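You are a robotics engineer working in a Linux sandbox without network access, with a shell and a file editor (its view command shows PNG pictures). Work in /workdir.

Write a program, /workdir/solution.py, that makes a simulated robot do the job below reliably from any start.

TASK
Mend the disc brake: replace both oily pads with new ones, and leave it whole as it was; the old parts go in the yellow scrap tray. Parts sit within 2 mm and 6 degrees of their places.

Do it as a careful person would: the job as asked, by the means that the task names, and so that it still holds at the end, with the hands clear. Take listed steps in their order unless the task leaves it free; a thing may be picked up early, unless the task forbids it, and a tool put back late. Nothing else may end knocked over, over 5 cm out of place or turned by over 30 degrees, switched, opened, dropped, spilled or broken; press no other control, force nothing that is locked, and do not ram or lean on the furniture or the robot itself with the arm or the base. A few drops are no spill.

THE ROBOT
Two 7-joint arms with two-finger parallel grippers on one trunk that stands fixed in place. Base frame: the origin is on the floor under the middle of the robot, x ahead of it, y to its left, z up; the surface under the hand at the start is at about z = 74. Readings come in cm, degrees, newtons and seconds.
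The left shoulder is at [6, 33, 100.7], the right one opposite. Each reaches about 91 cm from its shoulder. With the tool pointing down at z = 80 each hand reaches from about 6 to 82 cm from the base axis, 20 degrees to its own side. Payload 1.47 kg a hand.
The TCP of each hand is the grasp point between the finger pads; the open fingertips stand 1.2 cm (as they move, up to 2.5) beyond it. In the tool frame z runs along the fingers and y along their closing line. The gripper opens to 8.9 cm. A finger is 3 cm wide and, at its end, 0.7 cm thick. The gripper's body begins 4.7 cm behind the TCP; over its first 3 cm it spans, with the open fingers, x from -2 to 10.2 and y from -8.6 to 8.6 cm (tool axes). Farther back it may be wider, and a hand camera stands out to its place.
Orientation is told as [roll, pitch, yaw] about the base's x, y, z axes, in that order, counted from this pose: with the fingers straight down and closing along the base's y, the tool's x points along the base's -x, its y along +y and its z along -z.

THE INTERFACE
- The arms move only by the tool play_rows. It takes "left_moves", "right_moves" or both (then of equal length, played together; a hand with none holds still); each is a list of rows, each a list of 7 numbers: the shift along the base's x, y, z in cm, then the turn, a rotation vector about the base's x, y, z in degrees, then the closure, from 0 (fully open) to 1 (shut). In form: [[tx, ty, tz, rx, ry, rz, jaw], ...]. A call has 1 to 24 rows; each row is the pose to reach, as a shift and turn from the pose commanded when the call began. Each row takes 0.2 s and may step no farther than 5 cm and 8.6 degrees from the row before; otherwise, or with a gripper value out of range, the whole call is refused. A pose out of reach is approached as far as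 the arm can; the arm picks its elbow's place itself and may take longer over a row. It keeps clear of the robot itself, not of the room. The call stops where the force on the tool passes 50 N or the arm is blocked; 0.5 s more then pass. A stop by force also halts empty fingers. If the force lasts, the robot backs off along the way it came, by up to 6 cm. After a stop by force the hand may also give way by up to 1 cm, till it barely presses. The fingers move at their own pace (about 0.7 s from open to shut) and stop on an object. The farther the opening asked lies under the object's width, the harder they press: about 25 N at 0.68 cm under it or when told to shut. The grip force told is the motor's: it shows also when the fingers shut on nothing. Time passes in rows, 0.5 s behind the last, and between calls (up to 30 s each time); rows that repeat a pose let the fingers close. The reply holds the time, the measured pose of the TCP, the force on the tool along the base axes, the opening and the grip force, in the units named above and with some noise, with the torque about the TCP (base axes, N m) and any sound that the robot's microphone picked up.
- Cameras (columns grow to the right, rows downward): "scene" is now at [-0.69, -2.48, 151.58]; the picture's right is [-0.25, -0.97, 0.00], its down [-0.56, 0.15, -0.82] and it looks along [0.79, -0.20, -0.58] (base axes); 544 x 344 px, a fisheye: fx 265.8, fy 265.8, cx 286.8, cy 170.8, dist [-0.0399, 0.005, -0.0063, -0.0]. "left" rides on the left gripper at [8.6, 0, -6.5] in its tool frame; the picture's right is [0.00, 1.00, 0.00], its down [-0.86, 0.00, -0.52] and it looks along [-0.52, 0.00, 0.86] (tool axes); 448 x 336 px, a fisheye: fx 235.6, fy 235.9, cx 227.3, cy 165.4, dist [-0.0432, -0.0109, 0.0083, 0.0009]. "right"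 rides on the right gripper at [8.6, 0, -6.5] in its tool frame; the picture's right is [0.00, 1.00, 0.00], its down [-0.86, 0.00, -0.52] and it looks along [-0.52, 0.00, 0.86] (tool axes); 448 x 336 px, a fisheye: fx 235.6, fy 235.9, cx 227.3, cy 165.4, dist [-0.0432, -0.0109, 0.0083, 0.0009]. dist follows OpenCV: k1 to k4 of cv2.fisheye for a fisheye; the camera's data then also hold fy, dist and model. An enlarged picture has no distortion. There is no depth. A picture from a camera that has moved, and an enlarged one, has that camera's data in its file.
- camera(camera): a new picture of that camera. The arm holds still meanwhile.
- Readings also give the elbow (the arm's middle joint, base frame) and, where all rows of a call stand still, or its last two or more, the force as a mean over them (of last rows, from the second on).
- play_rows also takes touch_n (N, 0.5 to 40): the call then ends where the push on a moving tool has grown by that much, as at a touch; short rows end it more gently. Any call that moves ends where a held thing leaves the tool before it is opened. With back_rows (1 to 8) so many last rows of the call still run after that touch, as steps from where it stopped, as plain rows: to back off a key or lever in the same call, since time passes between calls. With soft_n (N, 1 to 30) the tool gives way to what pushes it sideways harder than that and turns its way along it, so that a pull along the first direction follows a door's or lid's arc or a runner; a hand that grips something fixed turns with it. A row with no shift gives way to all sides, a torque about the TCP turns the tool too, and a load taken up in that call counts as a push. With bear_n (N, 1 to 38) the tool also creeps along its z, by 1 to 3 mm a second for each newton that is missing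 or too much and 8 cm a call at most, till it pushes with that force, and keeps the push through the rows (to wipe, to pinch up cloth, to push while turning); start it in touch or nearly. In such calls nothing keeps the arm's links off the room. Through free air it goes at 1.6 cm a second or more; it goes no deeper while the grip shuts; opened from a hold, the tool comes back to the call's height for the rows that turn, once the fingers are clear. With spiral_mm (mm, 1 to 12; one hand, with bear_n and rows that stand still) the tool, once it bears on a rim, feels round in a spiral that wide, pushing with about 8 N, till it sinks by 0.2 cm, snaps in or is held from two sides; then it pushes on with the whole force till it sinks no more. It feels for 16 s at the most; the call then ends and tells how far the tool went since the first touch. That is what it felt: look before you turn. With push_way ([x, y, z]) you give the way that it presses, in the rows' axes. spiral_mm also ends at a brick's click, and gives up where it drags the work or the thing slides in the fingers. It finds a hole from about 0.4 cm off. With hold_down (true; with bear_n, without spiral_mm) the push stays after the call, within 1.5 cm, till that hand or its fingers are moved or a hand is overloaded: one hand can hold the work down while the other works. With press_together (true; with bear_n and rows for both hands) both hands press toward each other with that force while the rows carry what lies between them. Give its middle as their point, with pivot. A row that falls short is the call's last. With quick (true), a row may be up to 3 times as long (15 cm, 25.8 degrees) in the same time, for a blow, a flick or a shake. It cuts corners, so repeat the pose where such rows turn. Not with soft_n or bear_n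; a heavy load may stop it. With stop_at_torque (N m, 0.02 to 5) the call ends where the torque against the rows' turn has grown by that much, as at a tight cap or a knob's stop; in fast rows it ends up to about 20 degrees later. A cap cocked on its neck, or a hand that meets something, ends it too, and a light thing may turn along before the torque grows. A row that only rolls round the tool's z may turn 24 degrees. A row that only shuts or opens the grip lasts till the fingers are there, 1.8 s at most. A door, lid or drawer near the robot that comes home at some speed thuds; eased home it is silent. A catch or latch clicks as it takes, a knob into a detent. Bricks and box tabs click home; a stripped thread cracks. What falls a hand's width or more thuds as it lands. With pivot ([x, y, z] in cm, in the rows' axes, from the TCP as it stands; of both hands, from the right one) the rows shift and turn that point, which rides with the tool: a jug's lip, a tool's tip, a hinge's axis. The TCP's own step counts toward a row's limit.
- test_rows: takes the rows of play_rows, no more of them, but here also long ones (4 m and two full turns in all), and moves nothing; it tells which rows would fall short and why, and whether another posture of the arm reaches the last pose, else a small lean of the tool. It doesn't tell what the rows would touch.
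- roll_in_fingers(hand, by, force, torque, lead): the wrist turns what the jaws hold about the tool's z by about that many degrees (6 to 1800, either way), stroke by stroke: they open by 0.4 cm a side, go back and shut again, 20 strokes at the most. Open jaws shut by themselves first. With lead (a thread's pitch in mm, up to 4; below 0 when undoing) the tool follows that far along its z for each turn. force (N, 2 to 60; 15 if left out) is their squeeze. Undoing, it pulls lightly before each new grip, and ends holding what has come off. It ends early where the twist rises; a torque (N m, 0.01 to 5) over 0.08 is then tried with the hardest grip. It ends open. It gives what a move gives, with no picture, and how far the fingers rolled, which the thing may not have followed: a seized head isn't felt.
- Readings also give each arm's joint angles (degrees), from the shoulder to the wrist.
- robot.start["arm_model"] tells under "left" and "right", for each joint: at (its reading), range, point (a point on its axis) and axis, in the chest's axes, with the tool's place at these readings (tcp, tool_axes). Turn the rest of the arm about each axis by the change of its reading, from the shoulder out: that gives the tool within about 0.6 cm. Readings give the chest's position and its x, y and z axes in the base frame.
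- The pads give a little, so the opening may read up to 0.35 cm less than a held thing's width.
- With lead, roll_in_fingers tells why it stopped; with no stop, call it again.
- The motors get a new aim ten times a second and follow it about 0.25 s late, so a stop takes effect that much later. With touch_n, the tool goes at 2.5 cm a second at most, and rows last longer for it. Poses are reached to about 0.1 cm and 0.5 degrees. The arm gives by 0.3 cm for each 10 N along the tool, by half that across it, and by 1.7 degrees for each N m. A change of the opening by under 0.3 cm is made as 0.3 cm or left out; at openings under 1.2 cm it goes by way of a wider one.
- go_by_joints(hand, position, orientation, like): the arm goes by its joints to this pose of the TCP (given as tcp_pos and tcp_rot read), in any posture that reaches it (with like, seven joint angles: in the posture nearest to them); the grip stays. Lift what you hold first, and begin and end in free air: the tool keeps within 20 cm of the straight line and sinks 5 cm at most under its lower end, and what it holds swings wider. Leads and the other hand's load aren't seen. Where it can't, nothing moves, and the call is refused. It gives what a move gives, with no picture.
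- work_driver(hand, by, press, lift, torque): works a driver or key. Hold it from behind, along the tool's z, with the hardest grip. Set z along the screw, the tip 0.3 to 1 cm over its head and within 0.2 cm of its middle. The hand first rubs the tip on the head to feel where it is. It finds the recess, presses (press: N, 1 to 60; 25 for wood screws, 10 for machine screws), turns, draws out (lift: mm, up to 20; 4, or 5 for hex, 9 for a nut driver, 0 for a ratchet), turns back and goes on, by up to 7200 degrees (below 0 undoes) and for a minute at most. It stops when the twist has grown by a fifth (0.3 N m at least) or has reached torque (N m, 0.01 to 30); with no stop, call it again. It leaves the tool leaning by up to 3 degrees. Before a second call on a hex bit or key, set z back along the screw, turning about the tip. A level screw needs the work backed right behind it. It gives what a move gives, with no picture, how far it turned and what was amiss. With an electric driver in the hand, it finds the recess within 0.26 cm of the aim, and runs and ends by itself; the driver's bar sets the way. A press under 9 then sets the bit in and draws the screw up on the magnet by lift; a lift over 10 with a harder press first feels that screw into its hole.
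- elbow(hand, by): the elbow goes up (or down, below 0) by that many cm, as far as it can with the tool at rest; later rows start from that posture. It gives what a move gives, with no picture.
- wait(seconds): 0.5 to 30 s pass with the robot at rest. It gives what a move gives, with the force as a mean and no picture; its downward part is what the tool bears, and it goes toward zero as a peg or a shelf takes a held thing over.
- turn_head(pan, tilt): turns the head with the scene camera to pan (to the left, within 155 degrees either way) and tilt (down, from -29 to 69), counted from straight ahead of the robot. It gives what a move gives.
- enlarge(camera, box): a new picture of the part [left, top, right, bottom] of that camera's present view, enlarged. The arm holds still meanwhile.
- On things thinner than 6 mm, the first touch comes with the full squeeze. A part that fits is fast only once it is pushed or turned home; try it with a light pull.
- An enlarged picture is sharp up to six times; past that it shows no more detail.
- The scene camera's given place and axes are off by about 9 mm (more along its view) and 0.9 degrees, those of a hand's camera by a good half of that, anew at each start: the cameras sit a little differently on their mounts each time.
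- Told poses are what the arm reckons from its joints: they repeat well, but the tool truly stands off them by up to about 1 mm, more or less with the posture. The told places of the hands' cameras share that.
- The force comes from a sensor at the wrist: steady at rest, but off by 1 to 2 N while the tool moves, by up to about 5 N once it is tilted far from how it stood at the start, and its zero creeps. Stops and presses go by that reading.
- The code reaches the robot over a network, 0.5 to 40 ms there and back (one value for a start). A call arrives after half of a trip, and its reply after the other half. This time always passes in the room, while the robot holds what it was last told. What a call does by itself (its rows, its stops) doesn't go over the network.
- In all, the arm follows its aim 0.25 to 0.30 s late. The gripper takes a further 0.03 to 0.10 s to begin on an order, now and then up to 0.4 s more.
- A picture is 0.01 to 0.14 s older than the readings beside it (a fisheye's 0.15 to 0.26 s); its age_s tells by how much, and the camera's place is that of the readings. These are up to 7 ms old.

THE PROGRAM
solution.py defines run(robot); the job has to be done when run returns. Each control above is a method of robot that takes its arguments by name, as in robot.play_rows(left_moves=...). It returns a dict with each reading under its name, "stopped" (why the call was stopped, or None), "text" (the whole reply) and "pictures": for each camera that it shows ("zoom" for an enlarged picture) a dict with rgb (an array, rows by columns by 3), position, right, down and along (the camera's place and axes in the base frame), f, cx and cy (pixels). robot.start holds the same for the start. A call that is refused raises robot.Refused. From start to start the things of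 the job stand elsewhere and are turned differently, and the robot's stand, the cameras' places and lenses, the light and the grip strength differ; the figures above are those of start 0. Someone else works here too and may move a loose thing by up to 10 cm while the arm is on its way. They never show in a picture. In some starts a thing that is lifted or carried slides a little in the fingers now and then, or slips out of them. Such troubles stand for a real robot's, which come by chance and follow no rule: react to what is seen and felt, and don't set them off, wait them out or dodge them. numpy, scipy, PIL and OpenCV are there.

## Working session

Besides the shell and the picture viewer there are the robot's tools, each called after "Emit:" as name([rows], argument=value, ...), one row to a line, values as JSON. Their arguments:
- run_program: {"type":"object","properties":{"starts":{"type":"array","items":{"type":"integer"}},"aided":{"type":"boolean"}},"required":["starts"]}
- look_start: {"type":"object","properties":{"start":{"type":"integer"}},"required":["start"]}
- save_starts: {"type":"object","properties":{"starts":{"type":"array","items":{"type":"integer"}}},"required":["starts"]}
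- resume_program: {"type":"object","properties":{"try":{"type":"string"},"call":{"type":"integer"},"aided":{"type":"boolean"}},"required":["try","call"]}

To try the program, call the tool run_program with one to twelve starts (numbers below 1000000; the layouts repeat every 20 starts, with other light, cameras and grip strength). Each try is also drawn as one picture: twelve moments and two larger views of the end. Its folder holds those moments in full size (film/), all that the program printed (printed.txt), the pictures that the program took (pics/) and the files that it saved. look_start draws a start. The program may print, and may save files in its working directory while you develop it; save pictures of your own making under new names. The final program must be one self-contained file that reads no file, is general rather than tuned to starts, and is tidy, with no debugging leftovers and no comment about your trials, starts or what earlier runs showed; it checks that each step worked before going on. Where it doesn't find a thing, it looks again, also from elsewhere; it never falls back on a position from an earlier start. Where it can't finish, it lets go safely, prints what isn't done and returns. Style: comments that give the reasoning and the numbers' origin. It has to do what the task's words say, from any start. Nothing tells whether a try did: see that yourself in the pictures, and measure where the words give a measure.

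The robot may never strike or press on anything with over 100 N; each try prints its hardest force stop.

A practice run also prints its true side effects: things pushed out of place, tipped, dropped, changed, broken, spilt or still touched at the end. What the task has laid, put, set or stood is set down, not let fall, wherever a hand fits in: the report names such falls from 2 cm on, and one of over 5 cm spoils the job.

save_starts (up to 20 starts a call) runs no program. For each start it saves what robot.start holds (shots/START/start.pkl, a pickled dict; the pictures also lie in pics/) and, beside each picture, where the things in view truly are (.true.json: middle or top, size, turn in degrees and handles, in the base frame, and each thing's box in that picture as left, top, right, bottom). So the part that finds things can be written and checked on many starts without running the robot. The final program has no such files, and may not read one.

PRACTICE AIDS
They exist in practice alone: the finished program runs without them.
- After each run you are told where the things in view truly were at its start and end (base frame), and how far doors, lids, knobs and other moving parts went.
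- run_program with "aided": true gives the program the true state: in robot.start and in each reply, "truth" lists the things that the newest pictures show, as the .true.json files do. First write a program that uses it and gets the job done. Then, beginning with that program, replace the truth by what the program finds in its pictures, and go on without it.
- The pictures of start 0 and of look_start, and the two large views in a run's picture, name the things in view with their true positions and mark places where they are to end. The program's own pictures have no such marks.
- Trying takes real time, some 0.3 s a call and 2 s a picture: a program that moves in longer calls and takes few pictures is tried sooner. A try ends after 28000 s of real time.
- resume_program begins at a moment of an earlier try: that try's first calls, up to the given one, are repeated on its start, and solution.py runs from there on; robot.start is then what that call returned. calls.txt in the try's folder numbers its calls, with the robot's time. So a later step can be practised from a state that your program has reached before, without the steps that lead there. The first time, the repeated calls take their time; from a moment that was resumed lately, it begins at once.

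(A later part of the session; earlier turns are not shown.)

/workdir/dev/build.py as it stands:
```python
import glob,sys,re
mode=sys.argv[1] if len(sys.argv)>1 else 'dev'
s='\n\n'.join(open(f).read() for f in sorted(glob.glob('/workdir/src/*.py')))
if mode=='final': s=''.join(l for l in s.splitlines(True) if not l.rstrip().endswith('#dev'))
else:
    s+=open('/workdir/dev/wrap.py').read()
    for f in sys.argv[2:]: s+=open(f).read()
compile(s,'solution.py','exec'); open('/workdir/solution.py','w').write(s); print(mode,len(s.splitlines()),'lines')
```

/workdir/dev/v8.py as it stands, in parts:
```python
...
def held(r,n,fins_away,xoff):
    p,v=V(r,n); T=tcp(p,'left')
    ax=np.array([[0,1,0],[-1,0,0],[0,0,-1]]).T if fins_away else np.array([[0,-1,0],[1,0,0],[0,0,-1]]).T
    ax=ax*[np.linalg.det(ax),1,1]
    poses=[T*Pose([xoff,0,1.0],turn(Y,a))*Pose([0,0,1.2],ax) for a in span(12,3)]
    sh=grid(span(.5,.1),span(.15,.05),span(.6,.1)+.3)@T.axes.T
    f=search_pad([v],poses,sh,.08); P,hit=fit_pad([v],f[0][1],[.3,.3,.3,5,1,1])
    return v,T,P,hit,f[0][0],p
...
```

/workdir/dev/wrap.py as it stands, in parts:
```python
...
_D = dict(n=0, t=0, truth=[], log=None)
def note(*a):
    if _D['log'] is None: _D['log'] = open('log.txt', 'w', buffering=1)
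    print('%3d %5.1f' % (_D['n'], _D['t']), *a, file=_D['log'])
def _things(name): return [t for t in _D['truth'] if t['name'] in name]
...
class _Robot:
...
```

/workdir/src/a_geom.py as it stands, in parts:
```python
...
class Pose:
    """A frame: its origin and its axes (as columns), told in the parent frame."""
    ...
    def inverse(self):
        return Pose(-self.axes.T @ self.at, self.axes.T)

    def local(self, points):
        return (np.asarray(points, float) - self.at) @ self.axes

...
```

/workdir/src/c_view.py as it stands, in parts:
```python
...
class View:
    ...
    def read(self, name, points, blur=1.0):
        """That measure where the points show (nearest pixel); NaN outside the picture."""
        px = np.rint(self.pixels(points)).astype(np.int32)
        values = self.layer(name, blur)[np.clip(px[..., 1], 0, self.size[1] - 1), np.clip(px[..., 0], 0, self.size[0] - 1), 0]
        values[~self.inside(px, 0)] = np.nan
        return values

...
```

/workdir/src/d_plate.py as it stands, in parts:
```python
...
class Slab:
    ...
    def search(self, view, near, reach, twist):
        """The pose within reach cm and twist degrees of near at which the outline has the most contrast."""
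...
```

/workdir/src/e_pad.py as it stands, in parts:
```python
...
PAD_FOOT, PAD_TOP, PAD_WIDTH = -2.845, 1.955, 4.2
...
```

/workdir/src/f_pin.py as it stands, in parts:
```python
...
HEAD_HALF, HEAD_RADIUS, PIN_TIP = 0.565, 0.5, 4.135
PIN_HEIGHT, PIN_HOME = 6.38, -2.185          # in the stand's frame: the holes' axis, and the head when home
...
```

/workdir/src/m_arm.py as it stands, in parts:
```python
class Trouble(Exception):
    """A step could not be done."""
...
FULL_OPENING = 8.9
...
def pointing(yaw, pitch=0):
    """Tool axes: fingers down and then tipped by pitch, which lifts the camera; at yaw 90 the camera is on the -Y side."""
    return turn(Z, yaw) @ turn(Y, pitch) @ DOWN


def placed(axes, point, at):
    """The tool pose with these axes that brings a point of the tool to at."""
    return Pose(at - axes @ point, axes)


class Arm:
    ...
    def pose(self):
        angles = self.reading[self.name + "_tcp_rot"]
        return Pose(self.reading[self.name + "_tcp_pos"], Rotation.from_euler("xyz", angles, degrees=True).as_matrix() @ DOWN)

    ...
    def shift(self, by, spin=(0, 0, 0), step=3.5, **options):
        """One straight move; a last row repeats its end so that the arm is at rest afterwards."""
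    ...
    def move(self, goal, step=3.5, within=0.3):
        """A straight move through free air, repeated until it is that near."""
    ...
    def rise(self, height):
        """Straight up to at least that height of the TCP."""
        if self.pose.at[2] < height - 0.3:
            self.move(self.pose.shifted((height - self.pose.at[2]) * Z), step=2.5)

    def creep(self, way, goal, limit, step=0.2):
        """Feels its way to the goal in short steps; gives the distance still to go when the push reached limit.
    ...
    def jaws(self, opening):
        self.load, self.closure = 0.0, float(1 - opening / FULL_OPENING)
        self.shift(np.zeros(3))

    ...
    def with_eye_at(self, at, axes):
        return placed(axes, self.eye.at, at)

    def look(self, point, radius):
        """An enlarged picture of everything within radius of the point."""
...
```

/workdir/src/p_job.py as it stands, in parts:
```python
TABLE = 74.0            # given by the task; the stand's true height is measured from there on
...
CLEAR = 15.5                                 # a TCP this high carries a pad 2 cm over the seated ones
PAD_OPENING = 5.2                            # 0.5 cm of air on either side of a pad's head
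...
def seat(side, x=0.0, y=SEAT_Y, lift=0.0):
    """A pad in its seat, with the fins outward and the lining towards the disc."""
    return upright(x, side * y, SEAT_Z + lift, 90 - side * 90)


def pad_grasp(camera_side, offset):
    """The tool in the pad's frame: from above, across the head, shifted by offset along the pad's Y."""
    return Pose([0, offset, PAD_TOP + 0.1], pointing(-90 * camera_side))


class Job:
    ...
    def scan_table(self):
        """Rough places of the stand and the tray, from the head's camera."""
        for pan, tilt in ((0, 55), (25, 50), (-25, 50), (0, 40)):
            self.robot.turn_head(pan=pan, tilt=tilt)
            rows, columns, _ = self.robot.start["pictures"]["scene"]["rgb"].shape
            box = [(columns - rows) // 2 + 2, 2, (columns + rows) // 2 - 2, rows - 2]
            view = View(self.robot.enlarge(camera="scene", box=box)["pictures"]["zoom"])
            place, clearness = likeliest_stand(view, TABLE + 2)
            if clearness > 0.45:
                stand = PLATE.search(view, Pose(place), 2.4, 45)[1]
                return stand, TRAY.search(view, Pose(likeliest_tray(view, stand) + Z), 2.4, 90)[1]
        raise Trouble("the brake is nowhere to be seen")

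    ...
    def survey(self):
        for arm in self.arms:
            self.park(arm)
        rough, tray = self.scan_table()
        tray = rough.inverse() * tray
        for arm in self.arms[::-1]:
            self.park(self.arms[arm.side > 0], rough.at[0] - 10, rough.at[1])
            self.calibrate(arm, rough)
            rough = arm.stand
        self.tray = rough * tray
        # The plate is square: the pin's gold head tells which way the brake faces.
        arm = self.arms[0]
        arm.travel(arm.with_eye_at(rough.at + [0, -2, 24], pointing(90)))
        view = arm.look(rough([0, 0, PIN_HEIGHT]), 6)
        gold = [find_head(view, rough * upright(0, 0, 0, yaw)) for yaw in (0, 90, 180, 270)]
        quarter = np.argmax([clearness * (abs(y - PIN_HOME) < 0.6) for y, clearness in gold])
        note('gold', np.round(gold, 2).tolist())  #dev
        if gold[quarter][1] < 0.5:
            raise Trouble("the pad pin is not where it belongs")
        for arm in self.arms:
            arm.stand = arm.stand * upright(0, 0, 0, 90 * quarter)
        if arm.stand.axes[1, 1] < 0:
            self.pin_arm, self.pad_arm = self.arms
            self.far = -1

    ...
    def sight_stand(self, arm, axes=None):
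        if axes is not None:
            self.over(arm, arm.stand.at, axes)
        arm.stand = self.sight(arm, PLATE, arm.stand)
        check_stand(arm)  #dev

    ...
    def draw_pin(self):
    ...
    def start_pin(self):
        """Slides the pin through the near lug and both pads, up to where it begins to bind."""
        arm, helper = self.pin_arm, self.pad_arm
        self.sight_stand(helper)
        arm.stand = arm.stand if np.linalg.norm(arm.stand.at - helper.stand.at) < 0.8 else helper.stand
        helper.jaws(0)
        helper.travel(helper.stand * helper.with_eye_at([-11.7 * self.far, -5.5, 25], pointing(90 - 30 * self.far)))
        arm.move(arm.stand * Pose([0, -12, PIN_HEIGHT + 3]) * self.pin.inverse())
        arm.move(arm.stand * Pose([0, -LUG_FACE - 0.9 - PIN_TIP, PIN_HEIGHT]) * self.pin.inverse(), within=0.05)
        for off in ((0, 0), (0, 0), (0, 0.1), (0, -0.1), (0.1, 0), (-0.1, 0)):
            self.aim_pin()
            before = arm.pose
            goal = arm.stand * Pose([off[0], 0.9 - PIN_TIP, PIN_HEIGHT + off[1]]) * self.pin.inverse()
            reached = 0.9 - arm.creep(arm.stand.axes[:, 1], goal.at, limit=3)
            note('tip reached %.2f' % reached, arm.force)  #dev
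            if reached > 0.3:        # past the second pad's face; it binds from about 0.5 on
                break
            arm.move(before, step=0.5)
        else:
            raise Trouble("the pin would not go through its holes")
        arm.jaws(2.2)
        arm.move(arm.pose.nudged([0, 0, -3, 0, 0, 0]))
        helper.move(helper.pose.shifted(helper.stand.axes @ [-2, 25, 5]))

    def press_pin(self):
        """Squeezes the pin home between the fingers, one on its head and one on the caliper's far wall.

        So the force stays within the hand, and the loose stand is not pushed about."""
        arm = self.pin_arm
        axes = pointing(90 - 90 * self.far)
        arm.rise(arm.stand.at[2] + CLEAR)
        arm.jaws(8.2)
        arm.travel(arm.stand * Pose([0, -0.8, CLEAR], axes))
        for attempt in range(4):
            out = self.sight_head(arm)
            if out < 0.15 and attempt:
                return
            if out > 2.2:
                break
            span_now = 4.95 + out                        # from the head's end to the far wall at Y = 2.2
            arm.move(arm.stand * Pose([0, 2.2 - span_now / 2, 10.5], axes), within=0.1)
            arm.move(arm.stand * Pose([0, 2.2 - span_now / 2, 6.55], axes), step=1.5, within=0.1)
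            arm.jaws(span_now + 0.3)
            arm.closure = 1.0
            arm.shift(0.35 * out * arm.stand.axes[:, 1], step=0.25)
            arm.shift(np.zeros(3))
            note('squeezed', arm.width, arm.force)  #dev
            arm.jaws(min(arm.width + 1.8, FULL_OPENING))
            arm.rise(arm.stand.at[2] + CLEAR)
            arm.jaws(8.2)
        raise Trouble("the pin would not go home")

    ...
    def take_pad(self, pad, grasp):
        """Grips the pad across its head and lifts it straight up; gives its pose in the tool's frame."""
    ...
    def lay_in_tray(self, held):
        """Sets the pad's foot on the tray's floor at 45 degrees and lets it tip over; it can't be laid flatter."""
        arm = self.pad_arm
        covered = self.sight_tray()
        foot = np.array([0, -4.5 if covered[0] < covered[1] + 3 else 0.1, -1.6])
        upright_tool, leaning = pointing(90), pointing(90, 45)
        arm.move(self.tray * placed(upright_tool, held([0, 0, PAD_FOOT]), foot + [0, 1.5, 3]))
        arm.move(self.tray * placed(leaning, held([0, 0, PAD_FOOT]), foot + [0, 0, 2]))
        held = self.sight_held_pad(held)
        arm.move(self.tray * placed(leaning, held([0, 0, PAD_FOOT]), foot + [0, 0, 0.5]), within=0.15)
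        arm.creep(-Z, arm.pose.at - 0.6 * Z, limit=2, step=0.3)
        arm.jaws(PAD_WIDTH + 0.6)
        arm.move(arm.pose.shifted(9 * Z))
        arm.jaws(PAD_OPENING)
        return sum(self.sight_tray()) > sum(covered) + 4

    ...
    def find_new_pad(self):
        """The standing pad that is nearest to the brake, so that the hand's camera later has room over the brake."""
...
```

```bash
cd /workdir && for r in 015_start2{0,1,3,4,8,9} 015_start3{2,3,5}; do echo $r; grep -E "^(in1|rest|pin )" runs/$r/log.txt | cut -c1-130; done; grep -n "pop" -B6 -A2 runs/015_start21/log.txt | cut -c1-160
```

```text
015_start20
015_start21
in1 r [51.15, 0.87, 83.31] F [0.6, -0.9, 0.7] w 0.95 g 27.7 stopped in row 
rest r [51.16, 0.85, 83.31] F [0.1, -0.7, 0.7] w 0.95 g 27.7  
in1 r [51.13, 1.7, 83.3] F [0.1, -3.6, 1.1] w 0.95 g 27.5  
rest r [51.14, 1.7, 83.3] F [-0.2, -3.6, 1.2] w 0.95 g 28.1  
in1 r [51.14, 1.75, 83.3] F [-0.7, -4.9, 1.5] w 0.95 g 28.1  
rest r [51.14, 1.75, 83.3] F [-0.6, -4.8, 1.6] w 0.95 g 27.8  
in1 r [51.13, 1.8, 83.31] F [-1.3, -6.4, 1.8] w 0.95 g 28.2  
rest r [51.13, 1.81, 83.31] F [-1.3, -6.0, 1.8] w 0.95 g 28.3  
pin [ 0.  -1.8 82.3]
pin [ 0.  -1.8 82.3]
015_start23
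in1 r [51.17, -3.63, 83.58] F [-0.3, 1.1, -0.3] w 0.96 g 28.2 stopped in row 
rest r [51.19, -3.66, 83.57] F [-0.6, 1.2, 0.1] w 0.96 g 27.5  
in1 r [51.2, -3.16, 83.6] F [-1.8, -3.4, 0.8] w 0.96 g 28.1  
rest r [51.2, -3.15, 83.6] F [-1.6, -3.1, 0.7] w 0.96 g 28.1  
in1 r [51.2, -3.12, 83.6] F [-2.1, -4.2, 1.0] w 0.96 g 27.7  
rest r [51.2, -3.12, 83.6] F [-2.0, -4.1, 0.9] w 0.96 g 27.4  
in1 r [51.2, -3.03, 83.61] F [-2.6, -5.8, 1.5] w 0.96 g 27.7  
rest r [51.21, -3.02, 83.61] F [-2.5, -5.8, 1.4] w 0.96 g 28.2  
pin [ 0.  -1.8 82.4]
pin [ 0.  -1.8 82.4]
015_start24
in1 r [51.17, 6.31, 83.36] F [0.5, 2.3, -0.6] w 0.95 g 26.6 stopped in row 
rest r [51.17, 6.23, 83.37] F [0.2, 2.2, -0.7] w 0.95 g 26.2  
in1 r [51.18, 6.74, 83.38] F [-1.1, -2.6, 0.2] w 0.95 g 26.1  
rest r [51.18, 6.74, 83.38] F [-0.7, -2.4, 0.0] w 0.95 g 26.1  
in1 r [51.19, 6.79, 83.38] F [-1.3, -3.6, 0.1] w 0.95 g 25.6  
rest r [51.21, 6.8, 83.38] F [-1.3, -3.6, 0.2] w 0.95 g 25.8  
in1 r [51.19, 6.88, 83.36] F [-2.0, -5.2, 0.8] w 0.95 g 25.5  
rest r [51.2, 6.89, 83.36] F [-2.0, -4.9, 0.7] w 0.95 g 26.2  
pin [ 0.  -1.8 82.3]
pin [ 0.  -1.8 82.3]
015_start28
in1 r [46.14, 1.05, 83.34] F [0.1, -0.2, 0.9] w 0.96 g 27.8 stopped in row 
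rest r [46.12, 1.04, 83.32] F [-0.2, 0.0, 0.5] w 0.96 g 27.6  
in1 r [46.12, 1.43, 83.35] F [0.7, 1.7, 0.4] w 0.96 g 28.0 stopped in row 
rest r [46.12, 1.38, 83.35] F [0.0, 1.6, 0.8] w 0.96 g 28.0  
in1 r [46.14, 1.85, 83.33] F [0.1, -2.3, 1.4] w 0.96 g 27.8  
rest r [46.14, 1.85, 83.33] F [0.0, -2.4, 1.2] w 0.96 g 28.0  
in1 r [46.13, 1.96, 83.35] F [0.4, -4.6, 1.6] w 0.96 g 27.6  
rest r [46.13, 1.97, 83.35] F [0.5, -4.5, 1.5] w 0.96 g 27.4  
pin [ 0.  -1.8 82.4]
pin [ 0.  -1.8 82.4]
015_start29
in1 r [46.24, -8.94, 83.45] F [-0.1, -0.5, 0.0] w 0.95 g 28.1 stopped in row 
rest r [46.28, -8.94, 83.45] F [-1.8, -2.2, 0.7] w 0.95 g 27.9  
in1 r [46.29, -8.16, 83.44] F [-3.2, -3.7, 0.5] w 0.95 g 28.5  
rest r [46.29, -8.15, 83.44] F [-3.1, -3.6, 0.5] w 0.95 g 28.4  
in1 r [46.28, -8.12, 83.45] F [-2.3, -4.8, 0.8] w 0.95 g 28.0  
rest r [46.28, -8.11, 83.45] F [-2.1, -4.6, 0.7] w 0.95 g 27.4  
pin [ 0.  -1.8 82.3]
pin [ 0.  -1.8 82.3]
015_start32
in1 r [56.31, -8.92, 83.44] F [-2.0, 2.0, 0.8] w 0.96 g 27.7 stopped in row 
rest r [56.28, -9.02, 83.45] F [-1.8, 1.9, 1.3] w 0.96 g 27.7  
in1 r [56.3, -8.53, 83.47] F [-2.7, -2.4, 1.9] w 0.96 g 27.9  
rest r [56.3, -8.53, 83.46] F [-2.6, -2.1, 1.8] w 0.96 g 27.8  
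in1 r [56.32, -8.46, 83.46] F [-3.1, -4.1, 2.4] w 0.96 g 28.0  
rest r [56.33, -8.45, 83.46] F [-3.2, -4.1, 2.5] w 0.96 g 27.8  
in1 r [56.33, -8.41, 83.46] F [-3.4, -4.8, 2.5] w 0.96 g 27.8  
rest r [56.3, -8.38, 83.47] F [-3.4, -4.7, 2.5] w 0.96 g 27.9  
pin [ 0.  -1.9 82.3]
pin [ 0.  -1.9 82.3]
015_start33
in1 r [56.18, -3.68, 83.33] F [0.0, 1.3, 0.2] w 0.95 g 27.9 stopped in row 
rest r [56.17, -3.74, 83.32] F [-0.7, 1.5, 0.6] w 0.95 g 27.5  
in1 r [56.19, -3.25, 83.33] F [-1.0, -2.2, 0.5] w 0.95 g 28.1  
rest r [56.19, -3.25, 83.33] F [-0.7, -2.1, 0.2] w 0.95 g 28.3  
in1 r [56.18, -3.18, 83.33] F [-1.3, -4.0, 0.4] w 0.95 g 28.2  
rest r [56.19, -3.16, 83.33] F [-1.1, -4.0, 0.5] w 0.95 g 27.8  
pin [ 0.  -1.8 82.3]
pin [ 0.  -1.8 82.3]
015_start35
in1 r [46.18, 0.69, 83.37] F [0.5, 1.7, -0.7] w 0.95 g 27.7 stopped in row 
rest r [46.18, 0.52, 83.38] F [-0.8, -1.7, 0.3] w 0.95 g 27.9  
in1 r [46.2, 1.16, 83.37] F [-1.2, -5.6, 0.7] w 0.95 g 28.0  
rest r [46.2, 1.17, 83.37] F [-1.0, -5.4, 0.4] w 0.95 g 28.4  
in1 r [46.26, 1.37, 83.38] F [-1.8, -6.0, 1.6] w 0.95 g 28.0  
rest r [46.27, 1.41, 83.38] F [-1.4, -5.3, 1.6] w 0.95 g 27.7  
pin [ 0.  -1.8 82.3]
pin [ 0.  -1.8 82.3]
17-grip pin r [50.49, 2.99, 83.61] F [-1.2, -1.2, 0.4] w 1.09 g 27.6  
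18- J grip r [ 49  23 -17 114  48  37 -92]
19-pull1 r [50.49, 1.92, 83.65] F [1.2, 4.7, 0.4] w 1.09 g 27.6  
20-head [ 0.  -3.3 82.4] 90
21-roll r [51.16, 2.15, 83.55] F [0.0, 0.0, 0.6] w 2.18 g 0.0  
22-regrip r [51.06, 2.22, 83.36] F [0.5, -0.7, 0.3] w 0.95 g 27.6  
23:pull2 r [51.07, -1.36, 83.26] F [0.1, -0.5, 0.7] w 0.95 g 28.7  ['heard: pop']
24-  HELD pull2 63.5 right pad pin [ 2.48 -0.02  2.4 ] 90 w 0.95
25- J out r [ 33  38 -15  90  44  78 -82]
```

```bash
cd /workdir && python3 - <<'EOF'
s=open('src/p_job.py').read()
a=s.index("            before = arm.pose\n            goal = arm.stand"); b=s.index('''        else:
            raise Trouble("the pin would not go through its holes")''')
s=s[:a]+'''            before = arm.pose
            # It runs free up to the first pad's hole and takes up to 5 N from there on.
            # That much can slide the stand, so the depth is told from a fresh look at it.
            for tip, limit in ((-0.5, 3), (0.55, 5.5)):
                goal = arm.stand * Pose([off[0], tip - PIN_TIP, PIN_HEIGHT + off[1]]) * self.pin.inverse()
                if arm.creep(arm.stand.axes[:, 1], goal.at, limit) > 0.3:
                    break
            self.sight_stand(arm)
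            reached = arm.stand.local((arm.pose * self.pin)([0, PIN_TIP, 0]))[1]
            note('tip reached %.2f' % reached, arm.force)  #dev
            if reached > -0.15:
                break
            arm.move(before, step=0.5)
'''+s[b:]
s=s.replace("if out > 2.2:","if out > 2.5:")
open('src/p_job.py','w').write(s)
EOF
python3 dev/build.py dev
cat > dev/sum.py <<'EOF'
import sys,glob,re
for r in sorted(glob.glob('/workdir/runs/%s_*'%sys.argv[1]),key=lambda r:int(r.split('start')[-1])):
    L=open(r+'/log.txt').read().splitlines()
    g=lambda p:[m.group(1) for l in L for m in [re.search(p,l)] if m]
    print(r.split('/')[-1],'cal',g(r'calibrated.*\] (\d\.\d\d)'),'head',g(r'head out (\S+)'),'pad',g(r'pad stopped at (\S+)'),'seat',g(r'seat .*\] (\S+)$'),'new',g(r'new pad .*\] (\S+)$'),'held',min(g(r' held .*\] (\S+)$') or ['']),'pin',g(r'pin miss.*\] (\d\.\d\d)'),'tip',g(r'tip reached (\S+)'),L[-1][:40])
    for l in L:
        if ('!' in l and 'heard: pop' not in l and 'heard: snap' not in l) or 'Trouble:' in l or 'Dropped:' in l or 'Error' in l or 'skipped' in l or '>>' in l: print('     ',l[:190])
EOF
```

```text
dev 1109 lines
```

Emit:
run_program(starts=[3,6,7,8,12,13], aided=true)

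```text
start 3: the program ran to its end; ended at 317 s after 292 calls; force stops 0; side effects: none; picture: runs/021_start3/film.png
truly, at the start (base frame, cm): new silver pad middle [50.5, 19.0, 77.3], turned -90.0 degrees; new silver pad middle [50.5, 13.0, 77.3], turned 90.0 degrees; pad pin middle [50.5, 1.7, 82.3], turned 0.0 degrees; oily pad middle [50.5, 2.5, 81.9], turned -90.0 degrees; oily pad middle [50.5, 1.5, 81.9], turned 90.0 degrees; scrap tray top [49.5, -14.5, 75.3], turned -90.0 degrees; yellow scrap tray middle [49.5, -14.5, 75.9], turned -90.0 degrees; brake caliper middle [50.5, 2.0, 78.8], turned -90.0 degrees; brake board middle [48.5, 2.0, 75.1], turned -90.0 degrees; green lead middle [63.7, -41.0, 74.3]; brake leaflet middle [74.8, 4.6, 87.3], turned -83.0 degrees
truly, at the end (base frame, cm): new silver pad middle [50.6, 2.4, 81.9], turned -90.0 degrees; new silver pad middle [50.6, 1.4, 81.9], turned 90.0 degrees; pad pin middle [50.6, 1.5, 82.3], turned 0.0 degrees; oily pad middle [49.1, -12.4, 75.6], turned -90.0 degrees; oily pad middle [49.3, -17.4, 75.6], turned -90.0 degrees; scrap tray top [49.5, -14.6, 75.3], turned -90.0 degrees; brake caliper middle [50.6, 1.9, 78.8], turned -90.0 degrees; brake board middle [48.5, 2.0, 75.1], turned -90.0 degrees; yellow scrap tray middle [49.5, -14.6, 75.9], turned -90.0 degrees; brake leaflet middle [74.8, 4.6, 87.3], turned -83.0 degrees

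start 6: the program ran to its end; ended at 279 s after 270 calls; force stops 0; side effects: none; picture: runs/021_start6/film.png
truly, at the start (base frame, cm): new silver pad middle [45.5, 19.0, 77.3], turned -90.0 degrees; new silver pad middle [45.5, 13.0, 77.3], turned 90.0 degrees; pad pin middle [45.5, 1.6, 82.3], turned 0.0 degrees; oily pad middle [45.5, 2.5, 81.9], turned -90.0 degrees; oily pad middle [45.5, 1.5, 81.9], turned 90.0 degrees; scrap tray top [44.5, -14.5, 75.3], turned -90.0 degrees; yellow scrap tray middle [44.5, -14.5, 75.9], turned -90.0 degrees; brake caliper middle [45.5, 2.0, 78.8], turned -90.0 degrees; brake board middle [43.5, 2.0, 75.1], turned -90.0 degrees; brake leaflet middle [67.8, 8.9, 87.3], turned -84.0 degrees; green lead middle [58.6, -41.0, 74.3]
truly, at the end (base frame, cm): new silver pad middle [45.6, 2.2, 81.9], turned -90.0 degrees; new silver pad middle [45.6, 1.2, 81.9], turned 90.0 degrees; pad pin middle [45.6, 1.4, 82.3], turned 0.0 degrees; oily pad middle [44.4, -12.3, 75.6], turned -89.0 degrees; oily pad middle [44.6, -17.4, 75.6], turned -90.0 degrees; scrap tray top [44.6, -14.6, 75.3], turned -90.0 degrees; brake caliper middle [45.6, 1.7, 78.8], turned -90.0 degrees; brake board middle [43.6, 2.0, 75.1], turned -90.0 degrees; yellow scrap tray middle [44.6, -14.6, 75.9], turned -90.0 degrees; brake leaflet middle [67.8, 8.9, 87.3], turned -84.0 degrees

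start 7: the program ran to its end; ended at 296 s after 275 calls; force stops 0; side effects: none; picture: runs/021_start7/film.png
truly, at the start (base frame, cm): new silver pad middle [45.5, 19.0, 77.3], turned -90.0 degrees; new silver pad middle [45.5, 13.0, 77.3], turned 90.0 degrees; pad pin middle [45.5, 1.6, 82.3], turned 0.0 degrees; oily pad middle [45.5, 2.5, 81.9], turned -90.0 degrees; oily pad middle [45.5, 1.5, 81.9], turned 90.0 degrees; scrap tray top [44.5, -14.5, 75.3], turned -90.0 degrees; yellow scrap tray middle [44.5, -14.5, 75.9], turned -90.0 degrees; brake caliper middle [45.5, 2.0, 78.8], turned -90.0 degrees; brake board middle [43.5, 2.0, 75.1], turned -90.0 degrees; brake leaflet middle [66.9, 4.7, 87.3], turned -87.0 degrees; green lead middle [58.6, -41.0, 74.3]
truly, at the end (base frame, cm): new silver pad middle [45.7, 2.2, 81.9], turned -90.0 degrees; new silver pad middle [45.7, 1.2, 81.9], turned 89.0 degrees; pad pin middle [45.6, 1.3, 82.3], turned 0.0 degrees; oily pad middle [44.6, -12.4, 75.6], turned -91.0 degrees; oily pad middle [44.5, -17.4, 75.6], turned -91.0 degrees; scrap tray top [44.6, -14.6, 75.3], turned -90.0 degrees; brake caliper middle [45.6, 1.7, 78.8], turned -90.0 degrees; brake board middle [43.6, 2.0, 75.1], turned -90.0 degrees; brake leaflet middle [66.9, 4.7, 87.3], turned -87.0 degrees; yellow scrap tray middle [44.6, -14.6, 75.9], turned -90.0 degrees

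start 8: the program ran to its end; ended at 281 s after 271 calls; force stops 0; side effects: none; picture: runs/021_start8/film.png
truly, at the start (base frame, cm): new silver pad middle [45.5, 24.0, 77.3], turned -90.0 degrees; new silver pad middle [45.5, 18.0, 77.3], turned 90.0 degrees; pad pin middle [45.5, 6.7, 82.3], turned 0.0 degrees; oily pad middle [45.5, 7.5, 81.9], turned -90.0 degrees; oily pad middle [45.5, 6.5, 81.9], turned 90.0 degrees; scrap tray top [44.5, -9.5, 75.3], turned -90.0 degrees; yellow scrap tray middle [44.5, -9.5, 75.9], turned -90.0 degrees; brake caliper middle [45.5, 7.0, 78.8], turned -90.0 degrees; brake leaflet middle [67.1, 14.3, 87.3], turned -91.0 degrees; brake board middle [43.5, 7.0, 75.1], turned -90.0 degrees; green lead middle [58.7, -36.0, 74.3]; green plug middle [70.2, -33.0, 74.6], turned -90.0 degrees
truly, at the end (base frame, cm): new silver pad middle [45.6, 7.0, 81.9], turned -91.0 degrees; new silver pad middle [45.6, 6.1, 81.9], turned 89.0 degrees; pad pin middle [45.6, 6.2, 82.3], turned -1.0 degrees; oily pad middle [44.6, -7.2, 75.6], turned -88.0 degrees; oily pad middle [44.6, -12.2, 75.6], turned -90.0 degrees; scrap tray top [44.6, -9.5, 75.3], turned -90.0 degrees; brake caliper middle [45.6, 6.6, 78.8], turned -91.0 degrees; brake board middle [43.5, 7.0, 75.1], turned -90.0 degrees; yellow scrap tray middle [44.6, -9.5, 75.9], turned -90.0 degrees; brake leaflet middle [67.1, 14.3, 87.3], turned -91.0 degrees

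start 12: the program crashed; ended at 118 s after 100 calls; force stops 0; side effects: oily pad right is still touched; brake pin is still touched; picture: runs/021_start12/film.png
truly, at the start (base frame, cm): new silver pad middle [55.5, 14.0, 77.3], turned -90.0 degrees; new silver pad middle [55.5, 8.0, 77.3], turned 90.0 degrees; pad pin middle [55.5, -3.3, 82.3], turned 0.0 degrees; oily pad middle [55.5, -2.5, 81.9], turned -90.0 degrees; oily pad middle [55.5, -3.5, 81.9], turned 90.0 degrees; scrap tray top [54.5, -19.5, 75.3], turned -90.0 degrees; yellow scrap tray middle [54.5, -19.5, 75.9], turned -90.0 degrees; brake caliper middle [55.5, -3.0, 78.8], turned -90.0 degrees; brake board middle [53.5, -3.0, 75.1], turned -90.0 degrees
truly, at the end (base frame, cm): new silver pad middle [55.6, 14.0, 77.3], turned -90.0 degrees; new silver pad middle [55.6, 8.0, 77.3], turned 90.0 degrees; pad pin middle [47.5, -33.3, 83.0], turned 0.0 degrees; oily pad middle [55.6, -2.6, 81.9], turned -90.0 degrees; oily pad middle [54.2, -18.8, 86.2], turned 90.0 degrees; scrap tray top [54.6, -19.5, 75.3], turned -90.0 degrees; yellow scrap tray middle [54.6, -19.5, 75.9], turned -90.0 degrees; brake caliper middle [55.6, -3.1, 78.8], turned -90.0 degrees; brake board middle [53.6, -3.0, 75.1], turned -90.0 degrees; green lead middle [68.7, -46.0, 74.3]; red lead middle [68.7, -58.4, 74.3]; brake leaflet middle [79.2, 1.3, 87.3], turned -93.0 degrees; green plug middle [80.2, -43.0, 74.6], turned -90.0 degrees; green plug middle [80.2, -49.0, 74.6], turned -90.0 degrees; red plug middle [80.2, -55.4, 74.6], turned -90.0 degrees; yellow lead middle [68.7, -70.8, 74.3]
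Stopped because the left hand can't reach [ 54.6 -23.6  83.3]. Not done: scrap the first old pad; scrap the second old pad; fit the first new pad; fit the second new pad; put the pin back; press the pin home.
Traceback (most recent call last):
  File "solution.py", line 1097, in run
    t = _time.process_time(); _run(_Robot(robot)); note('end; cpu %.0f' % (_time.process_time() - t))
                              ~~~~^^^^^^^^^^^^^^^
  File "solution.py", line 1052, in run
    job.retire()
    ~~~~~~~~~~^^
  File "solution.py", line 1028, in retire
    arm.rise(TABLE + 20)
    ~~~~~~~~^^^^^^^^^^^^
  File "solution.py", line 526, in rise
    self.move(self.pose.shifted((height - self.pose.at[2]) * Z), step=2.5)
    ~~~~~~~~~^^^^^^^^^^^^^^^^^^^^^^^^^^^^^^^^^^^^^^^^^^^^^^^^^^^^^^^^^^^^^
  File "solution.py", line 521, in move
    raise Trouble(f"the {self.name} hand can't reach {goal.at.round(1)}")
<run_path>.Trouble: the left hand can't reach [ 54.4 -20.   94. ]

start 13: the program ran to its end; ended at 282 s after 268 calls; force stops 0; side effects: none; picture: runs/021_start13/film.png
truly, at the start (base frame, cm): new silver pad middle [55.5, 19.0, 77.3], turned -90.0 degrees; new silver pad middle [55.5, 13.0, 77.3], turned 90.0 degrees; oily pad middle [55.5, 2.5, 81.9], turned -90.0 degrees; oily pad middle [55.5, 1.5, 81.9], turned 90.0 degrees; scrap tray top [54.5, -14.5, 75.3], turned -90.0 degrees; brake caliper middle [55.5, 2.0, 78.8], turned -90.0 degrees; brake board middle [53.5, 2.0, 75.1], turned -90.0 degrees; yellow scrap tray middle [54.5, -14.5, 75.9], turned -90.0 degrees
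truly, at the end (base frame, cm): new silver pad middle [55.7, 2.3, 81.9], turned -90.0 degrees; new silver pad middle [55.6, 1.4, 81.9], turned 90.0 degrees; pad pin middle [55.6, 1.5, 82.3], turned 0.0 degrees; oily pad middle [54.5, -12.2, 75.6], turned -90.0 degrees; oily pad middle [54.4, -17.2, 75.6], turned -90.0 degrees; scrap tray top [54.6, -14.5, 75.3], turned -90.0 degrees; brake caliper middle [55.6, 1.8, 78.8], turned -90.0 degrees; brake board middle [53.6, 2.0, 75.1], turned -90.0 degrees; yellow scrap tray middle [54.6, -14.5, 75.9], turned -90.0 degrees; brake leaflet middle [80.5, 5.0, 87.3], turned -99.0 degrees
```

```bash
cd /workdir && python3 dev/sum.py 021; for r in runs/01[1-6]_* runs/009*; do if grep -q "left the tool\|SLIP" $r/log.txt 2>/dev/null; then echo $r; grep -h "SLIP\|left the tool" $r/log.txt | cut -c1-190 | head -8; fi; done
```

```text
021_start3 cal ['0.90', '0.92'] head ['-0.02', '0.96', '1.46', '-0.02'] pad ['0.03', '-0.01'] seat ['0.75', '0.86', '0.89', '0.78'] new ['0.92', '0.28', '0.82'] held 0.71 pin ['0.77'] tip ['0.54'] 292 316.6 end; cpu 21
021_start6 cal ['0.91', '0.91'] head ['-0.06', '1.06', '1.48', '-0.04'] pad ['-0.02', '0.06'] seat ['0.76', '0.87', '0.58', '0.62'] new ['0.86', '0.20', '0.72'] held 0.64 pin ['0.78'] tip ['0.54'] 270 278.8 end; cpu 14
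021_start7 cal ['0.90', '0.90'] head ['-0.12', '1.12', '1.48', '-0.06'] pad ['0.03', '0.04'] seat ['0.79', '0.84', '0.73', '0.64'] new ['0.81', '0.20', '0.81'] held 0.70 pin ['0.79'] tip ['0.54'] 275 295.6 end; cpu 15
021_start8 cal ['0.91', '0.92'] head ['-0.04', '0.92', '1.50', '-0.02'] pad ['-0.05', '-0.02'] seat ['0.79', '0.87', '0.72', '0.74'] new ['0.85', '0.22', '0.77'] held 0.73 pin ['0.79'] tip ['0.46'] 271 280.6 end; cpu 15
021_start12 cal ['0.92', '0.91'] head ['-0.06', '0.96'] pad [] seat ['0.88'] new [] held  pin [] tip [] 100 117.9    ! play_rows  ['left hand ou
       95 114.0    ! play_rows  ['left hand out of reach, approached as far as the arm can: row 3 (row 3: the arm is stretched; short by 2.0 cm and 0.0 degrees)']
       96 114.8    ! play_rows  ['left hand out of reach, approached as far as the arm can: row 1 (row 1: the arm is stretched; short by 2.3 cm and 0.0 degrees)']
       97 115.5    ! play_rows  ['left hand out of reach, approached as far as the arm can: row 1 (row 1: the arm is stretched; short by 2.2 cm and 0.0 degrees)']
      <run_path>.Trouble: the left hand can't reach [ 54.6 -23.6  83.3]
       98 116.4    ! play_rows  ['left hand out of reach, approached as far as the arm can: row 1 (row 1: the arm is stretched; short by 0.9 cm and 0.0 degrees)']
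       99 117.2    ! play_rows  ['left hand out of reach, approached as far as the arm can: row 1 (row 1: the arm is stretched; short by 1.2 cm and 0.0 degrees)']
      100 117.9    ! play_rows  ['left hand out of reach, approached as far as the arm can: row 1 (row 1: the arm is stretched; short by 1.5 cm and 0.0 degrees)']
021_start13 cal ['0.91', '0.91'] head ['-0.02', '1.14', '1.48', '-0.04'] pad ['0.03', '0.08'] seat ['0.74', '0.84', '0.83', '0.72'] new ['0.87', '0.18', '0.82'] held 0.73 pin ['0.73'] tip ['0.51'] 268 282.0 end; cpu 15
runs/012_start11
  SLIP carry new 121.3 left new silver pad [-1.23  0.01  2.53] 12 w 4.16
  SLIP enter 122.8 left new silver pad [-1.54  0.03  2.4 ] 23 w 4.16
  SLIP side 123.8 left new silver pad [-1.85 -0.04  2.26] 32 w 4.16
  SLIP seat 125.5 left new silver pad [-2.5   0.12  2.48] 2 w 4.16
runs/013_start11
  SLIP carry old 84.3 left oily pad [-1.67  0.    3.23] 42 w 4.2
carry new l [45.62, 18.64, 90.53] F [-0.1, 0.0, 0.1] w 0.0 g 22.8 stopped in row 4 (left hand): the held thing left the tool; the commanded pose is now the measured one ['heard: thud']
  SLIP carry new 111.7 left new silver pad [-4.21  0.14 13.24] 1 w 0.0
  SLIP carry new 112.9 left new silver pad [-10.74   0.13  11.9 ] 1 w 0.0
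  SLIP enter 118.7 left new silver pad [-21.44   0.13  18.81] 1 w 0.0
  SLIP seat 121.3 left new silver pad [-21.16   0.15  16.41] 1 w 0.0
carry new l [45.62, 12.64, 90.53] F [0.0, 0.1, -0.2] w 0.0 g 15.5 stopped in row 4 (left hand): the held thing left the tool; the commanded pose is now the measured one ['heard: thud']
  SLIP carry new 132.9 left new silver pad [-3.84 -0.03 14.24] 83 w 0.0
runs/014_start17
  SLIP carry old 84.5 left oily pad [-1.1   0.04  2.88] 42 w 4.16
runs/015_start20
carry new l [45.57, 7.77, 90.55] F [0.0, -0.5, 0.1] w 0.0 g 22.2 stopped in row 4 (left hand): the held thing left the tool; the commanded pose is now the measured one 
  SLIP carry new 105.7 left new silver pad [-5.11  0.06 13.26] 3 w 0.0
runs/015_start34
  SLIP carry new 109.4 left new silver pad [-0.07 -0.01  3.06] 1 w 4.22
runs/016_start11
  SLIP carry10 34.5 left new silver pad [-0.15 -0.09  3.13] 0 w 4.2
  SLIP carry22 54.8 left new silver pad [-0.08 -0.04  3.5 ] 0 w 4.2
carry1 l [45.53, 23.02, 90.49] F [-0.3, -0.2, -0.1] w 0.96 g 3.5 stopped in row 4 (left hand): the held thing left the tool; the commanded pose is now the measured one 
  SLIP carry1 81.3 left new silver pad [-2.83 -0.09 12.98] 68 w 0.96
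runs/016_start20
carry10 l [45.61, 6.96, 90.55] F [0.0, 0.3, 0.3] w 0.0 g 22.5 stopped in row 4 (left hand): the held thing left the tool; the commanded pose is now the measured one ['heard: thud']
  SLIP carry10 30.1 left new silver pad [-6.14  0.09 13.25] 0 w 0.0
carry8 l [45.48, 3.22, 90.45] F [0.3, 0.0, 0.0] w 0.0 g 16.1 stopped in row 4 (left hand): the held thing left the tool; the commanded pose is now the measured one ['heard: thud']
  SLIP carry8 51.8 left new silver pad [-8.96  0.07 14.07] 90 w 0.0
```

```bash
cd /workdir && python3 - <<'EOF'
s=open('src/p_job.py').read()
s=s.replace('''        upright_tool, leaning = pointing(90), pointing(90, 45)
        arm.move(self.tray * placed(upright_tool, held([0, 0, PAD_FOOT]), foot + [0, 1.5, 3]))
''','''        leaning = pointing(90, 45)
''')
s=s.replace('''        for arm in self.arms:
            arm.rise(TABLE + 20)
''','''        for arm in self.arms:
            arm.shift(max(0, TABLE + 18 - arm.pose.at[2]) * Z, step=2.5)
''')
open('src/p_job.py','w').write(s)
EOF
cat > dev/x3.py <<'EOF'
# drop all four pads at random points of their carries and photograph them
import random
def run(robot):
    R=_Robot(robot); job=Job(R); rnd=random.Random(int(robot.start['pictures']['left']['f']*1e4))
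    job.survey(); job.draw_pin(); arm=job.pad_arm
    def drop(goal,name):
        arm.rise(arm.stand.at[2]+CLEAR); u=rnd.random()**1.3
        by=(goal-arm.pose.at)*[1,1,0]; arm.shift(by*u*.7); 
        arm.load=0; c=1-PAD_OPENING/FULL_OPENING
        R.play_rows(left_moves=[[*(by*u*.3*k/3).tolist(),0,0,0,c] for k in (1,2,3)]); arm.jaws(PAD_OPENING)
        where=arm.pose.at.copy()
        old=[t['centre'] for t in _D.get('seen',[])]
        centre=arm.stand.local(where)*[1,1,0]; centre[1]=np.clip(centre[1],-12,14)
        for eye,pitch in (((-6,-5),8),((6,-5),8),((0,6),35)):
            arm.move(arm.with_eye_at(arm.stand(centre+[*eye,27]),arm.stand.axes@pointing(90,pitch))); arm.look(arm.stand(centre),16); note('WIDE',name)
        pads=_things(('oily pad','new silver pad'))
        cand=[t for t in pads if t['name']==name and not any(np.linalg.norm(np.subtract(t['centre'],o))<.5 for o in old)]
        _D['seen']=pads
        cand=[t for t in cand if t['tilt']>8 or len(cand)==1] or cand
        if not cand: note('lost'); return
        t=cand[0]; spot=arm.stand.local(t['centre'])*[1,1,0]+[rnd.uniform(-1,1),rnd.uniform(-1,1),0]
        note('PAD',name,arm.stand.local(t['centre']),t['tilt'],t['yaw'])
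        for eye,pitch in (((-6,-3),10),((6,-3),10),((0,6),35)):
            try: arm.move(arm.with_eye_at(arm.stand(spot+[*eye,22]),arm.stand.axes@pointing(90,pitch)))
            except Trouble: pass
            arm.look(arm.stand(spot+Z*(t['centre'][2]>79)*5),6); note('NEAR',name,t['centre'],spot.round(2).tolist())
    for side in (-1,1):
        arm.jaws(PAD_OPENING); job.sight_stand(arm, arm.stand.axes @ pointing(90))
        try:
            if job.take_pad(arm.stand*seat(side),pad_grasp(-side,1. if side<0 else 0.)): drop(job.tray.at+5*Y,'oily pad')
        except Trouble as e: note('trouble',e)
    for k in range(2):
        try:
            pad=job.find_new_pad(); fins = 1 if pad.axes[:, 1] @ arm.stand.axes[:, 1] > 0 else -1
            if job.take_pad(pad,pad_grasp(-fins,0.)): drop(arm.stand.at,'new silver pad')
        except Trouble as e: note('trouble',e)
    note('end')
EOF
python3 dev/build.py dev dev/x3.py
```

```text
dev 1145 lines
```

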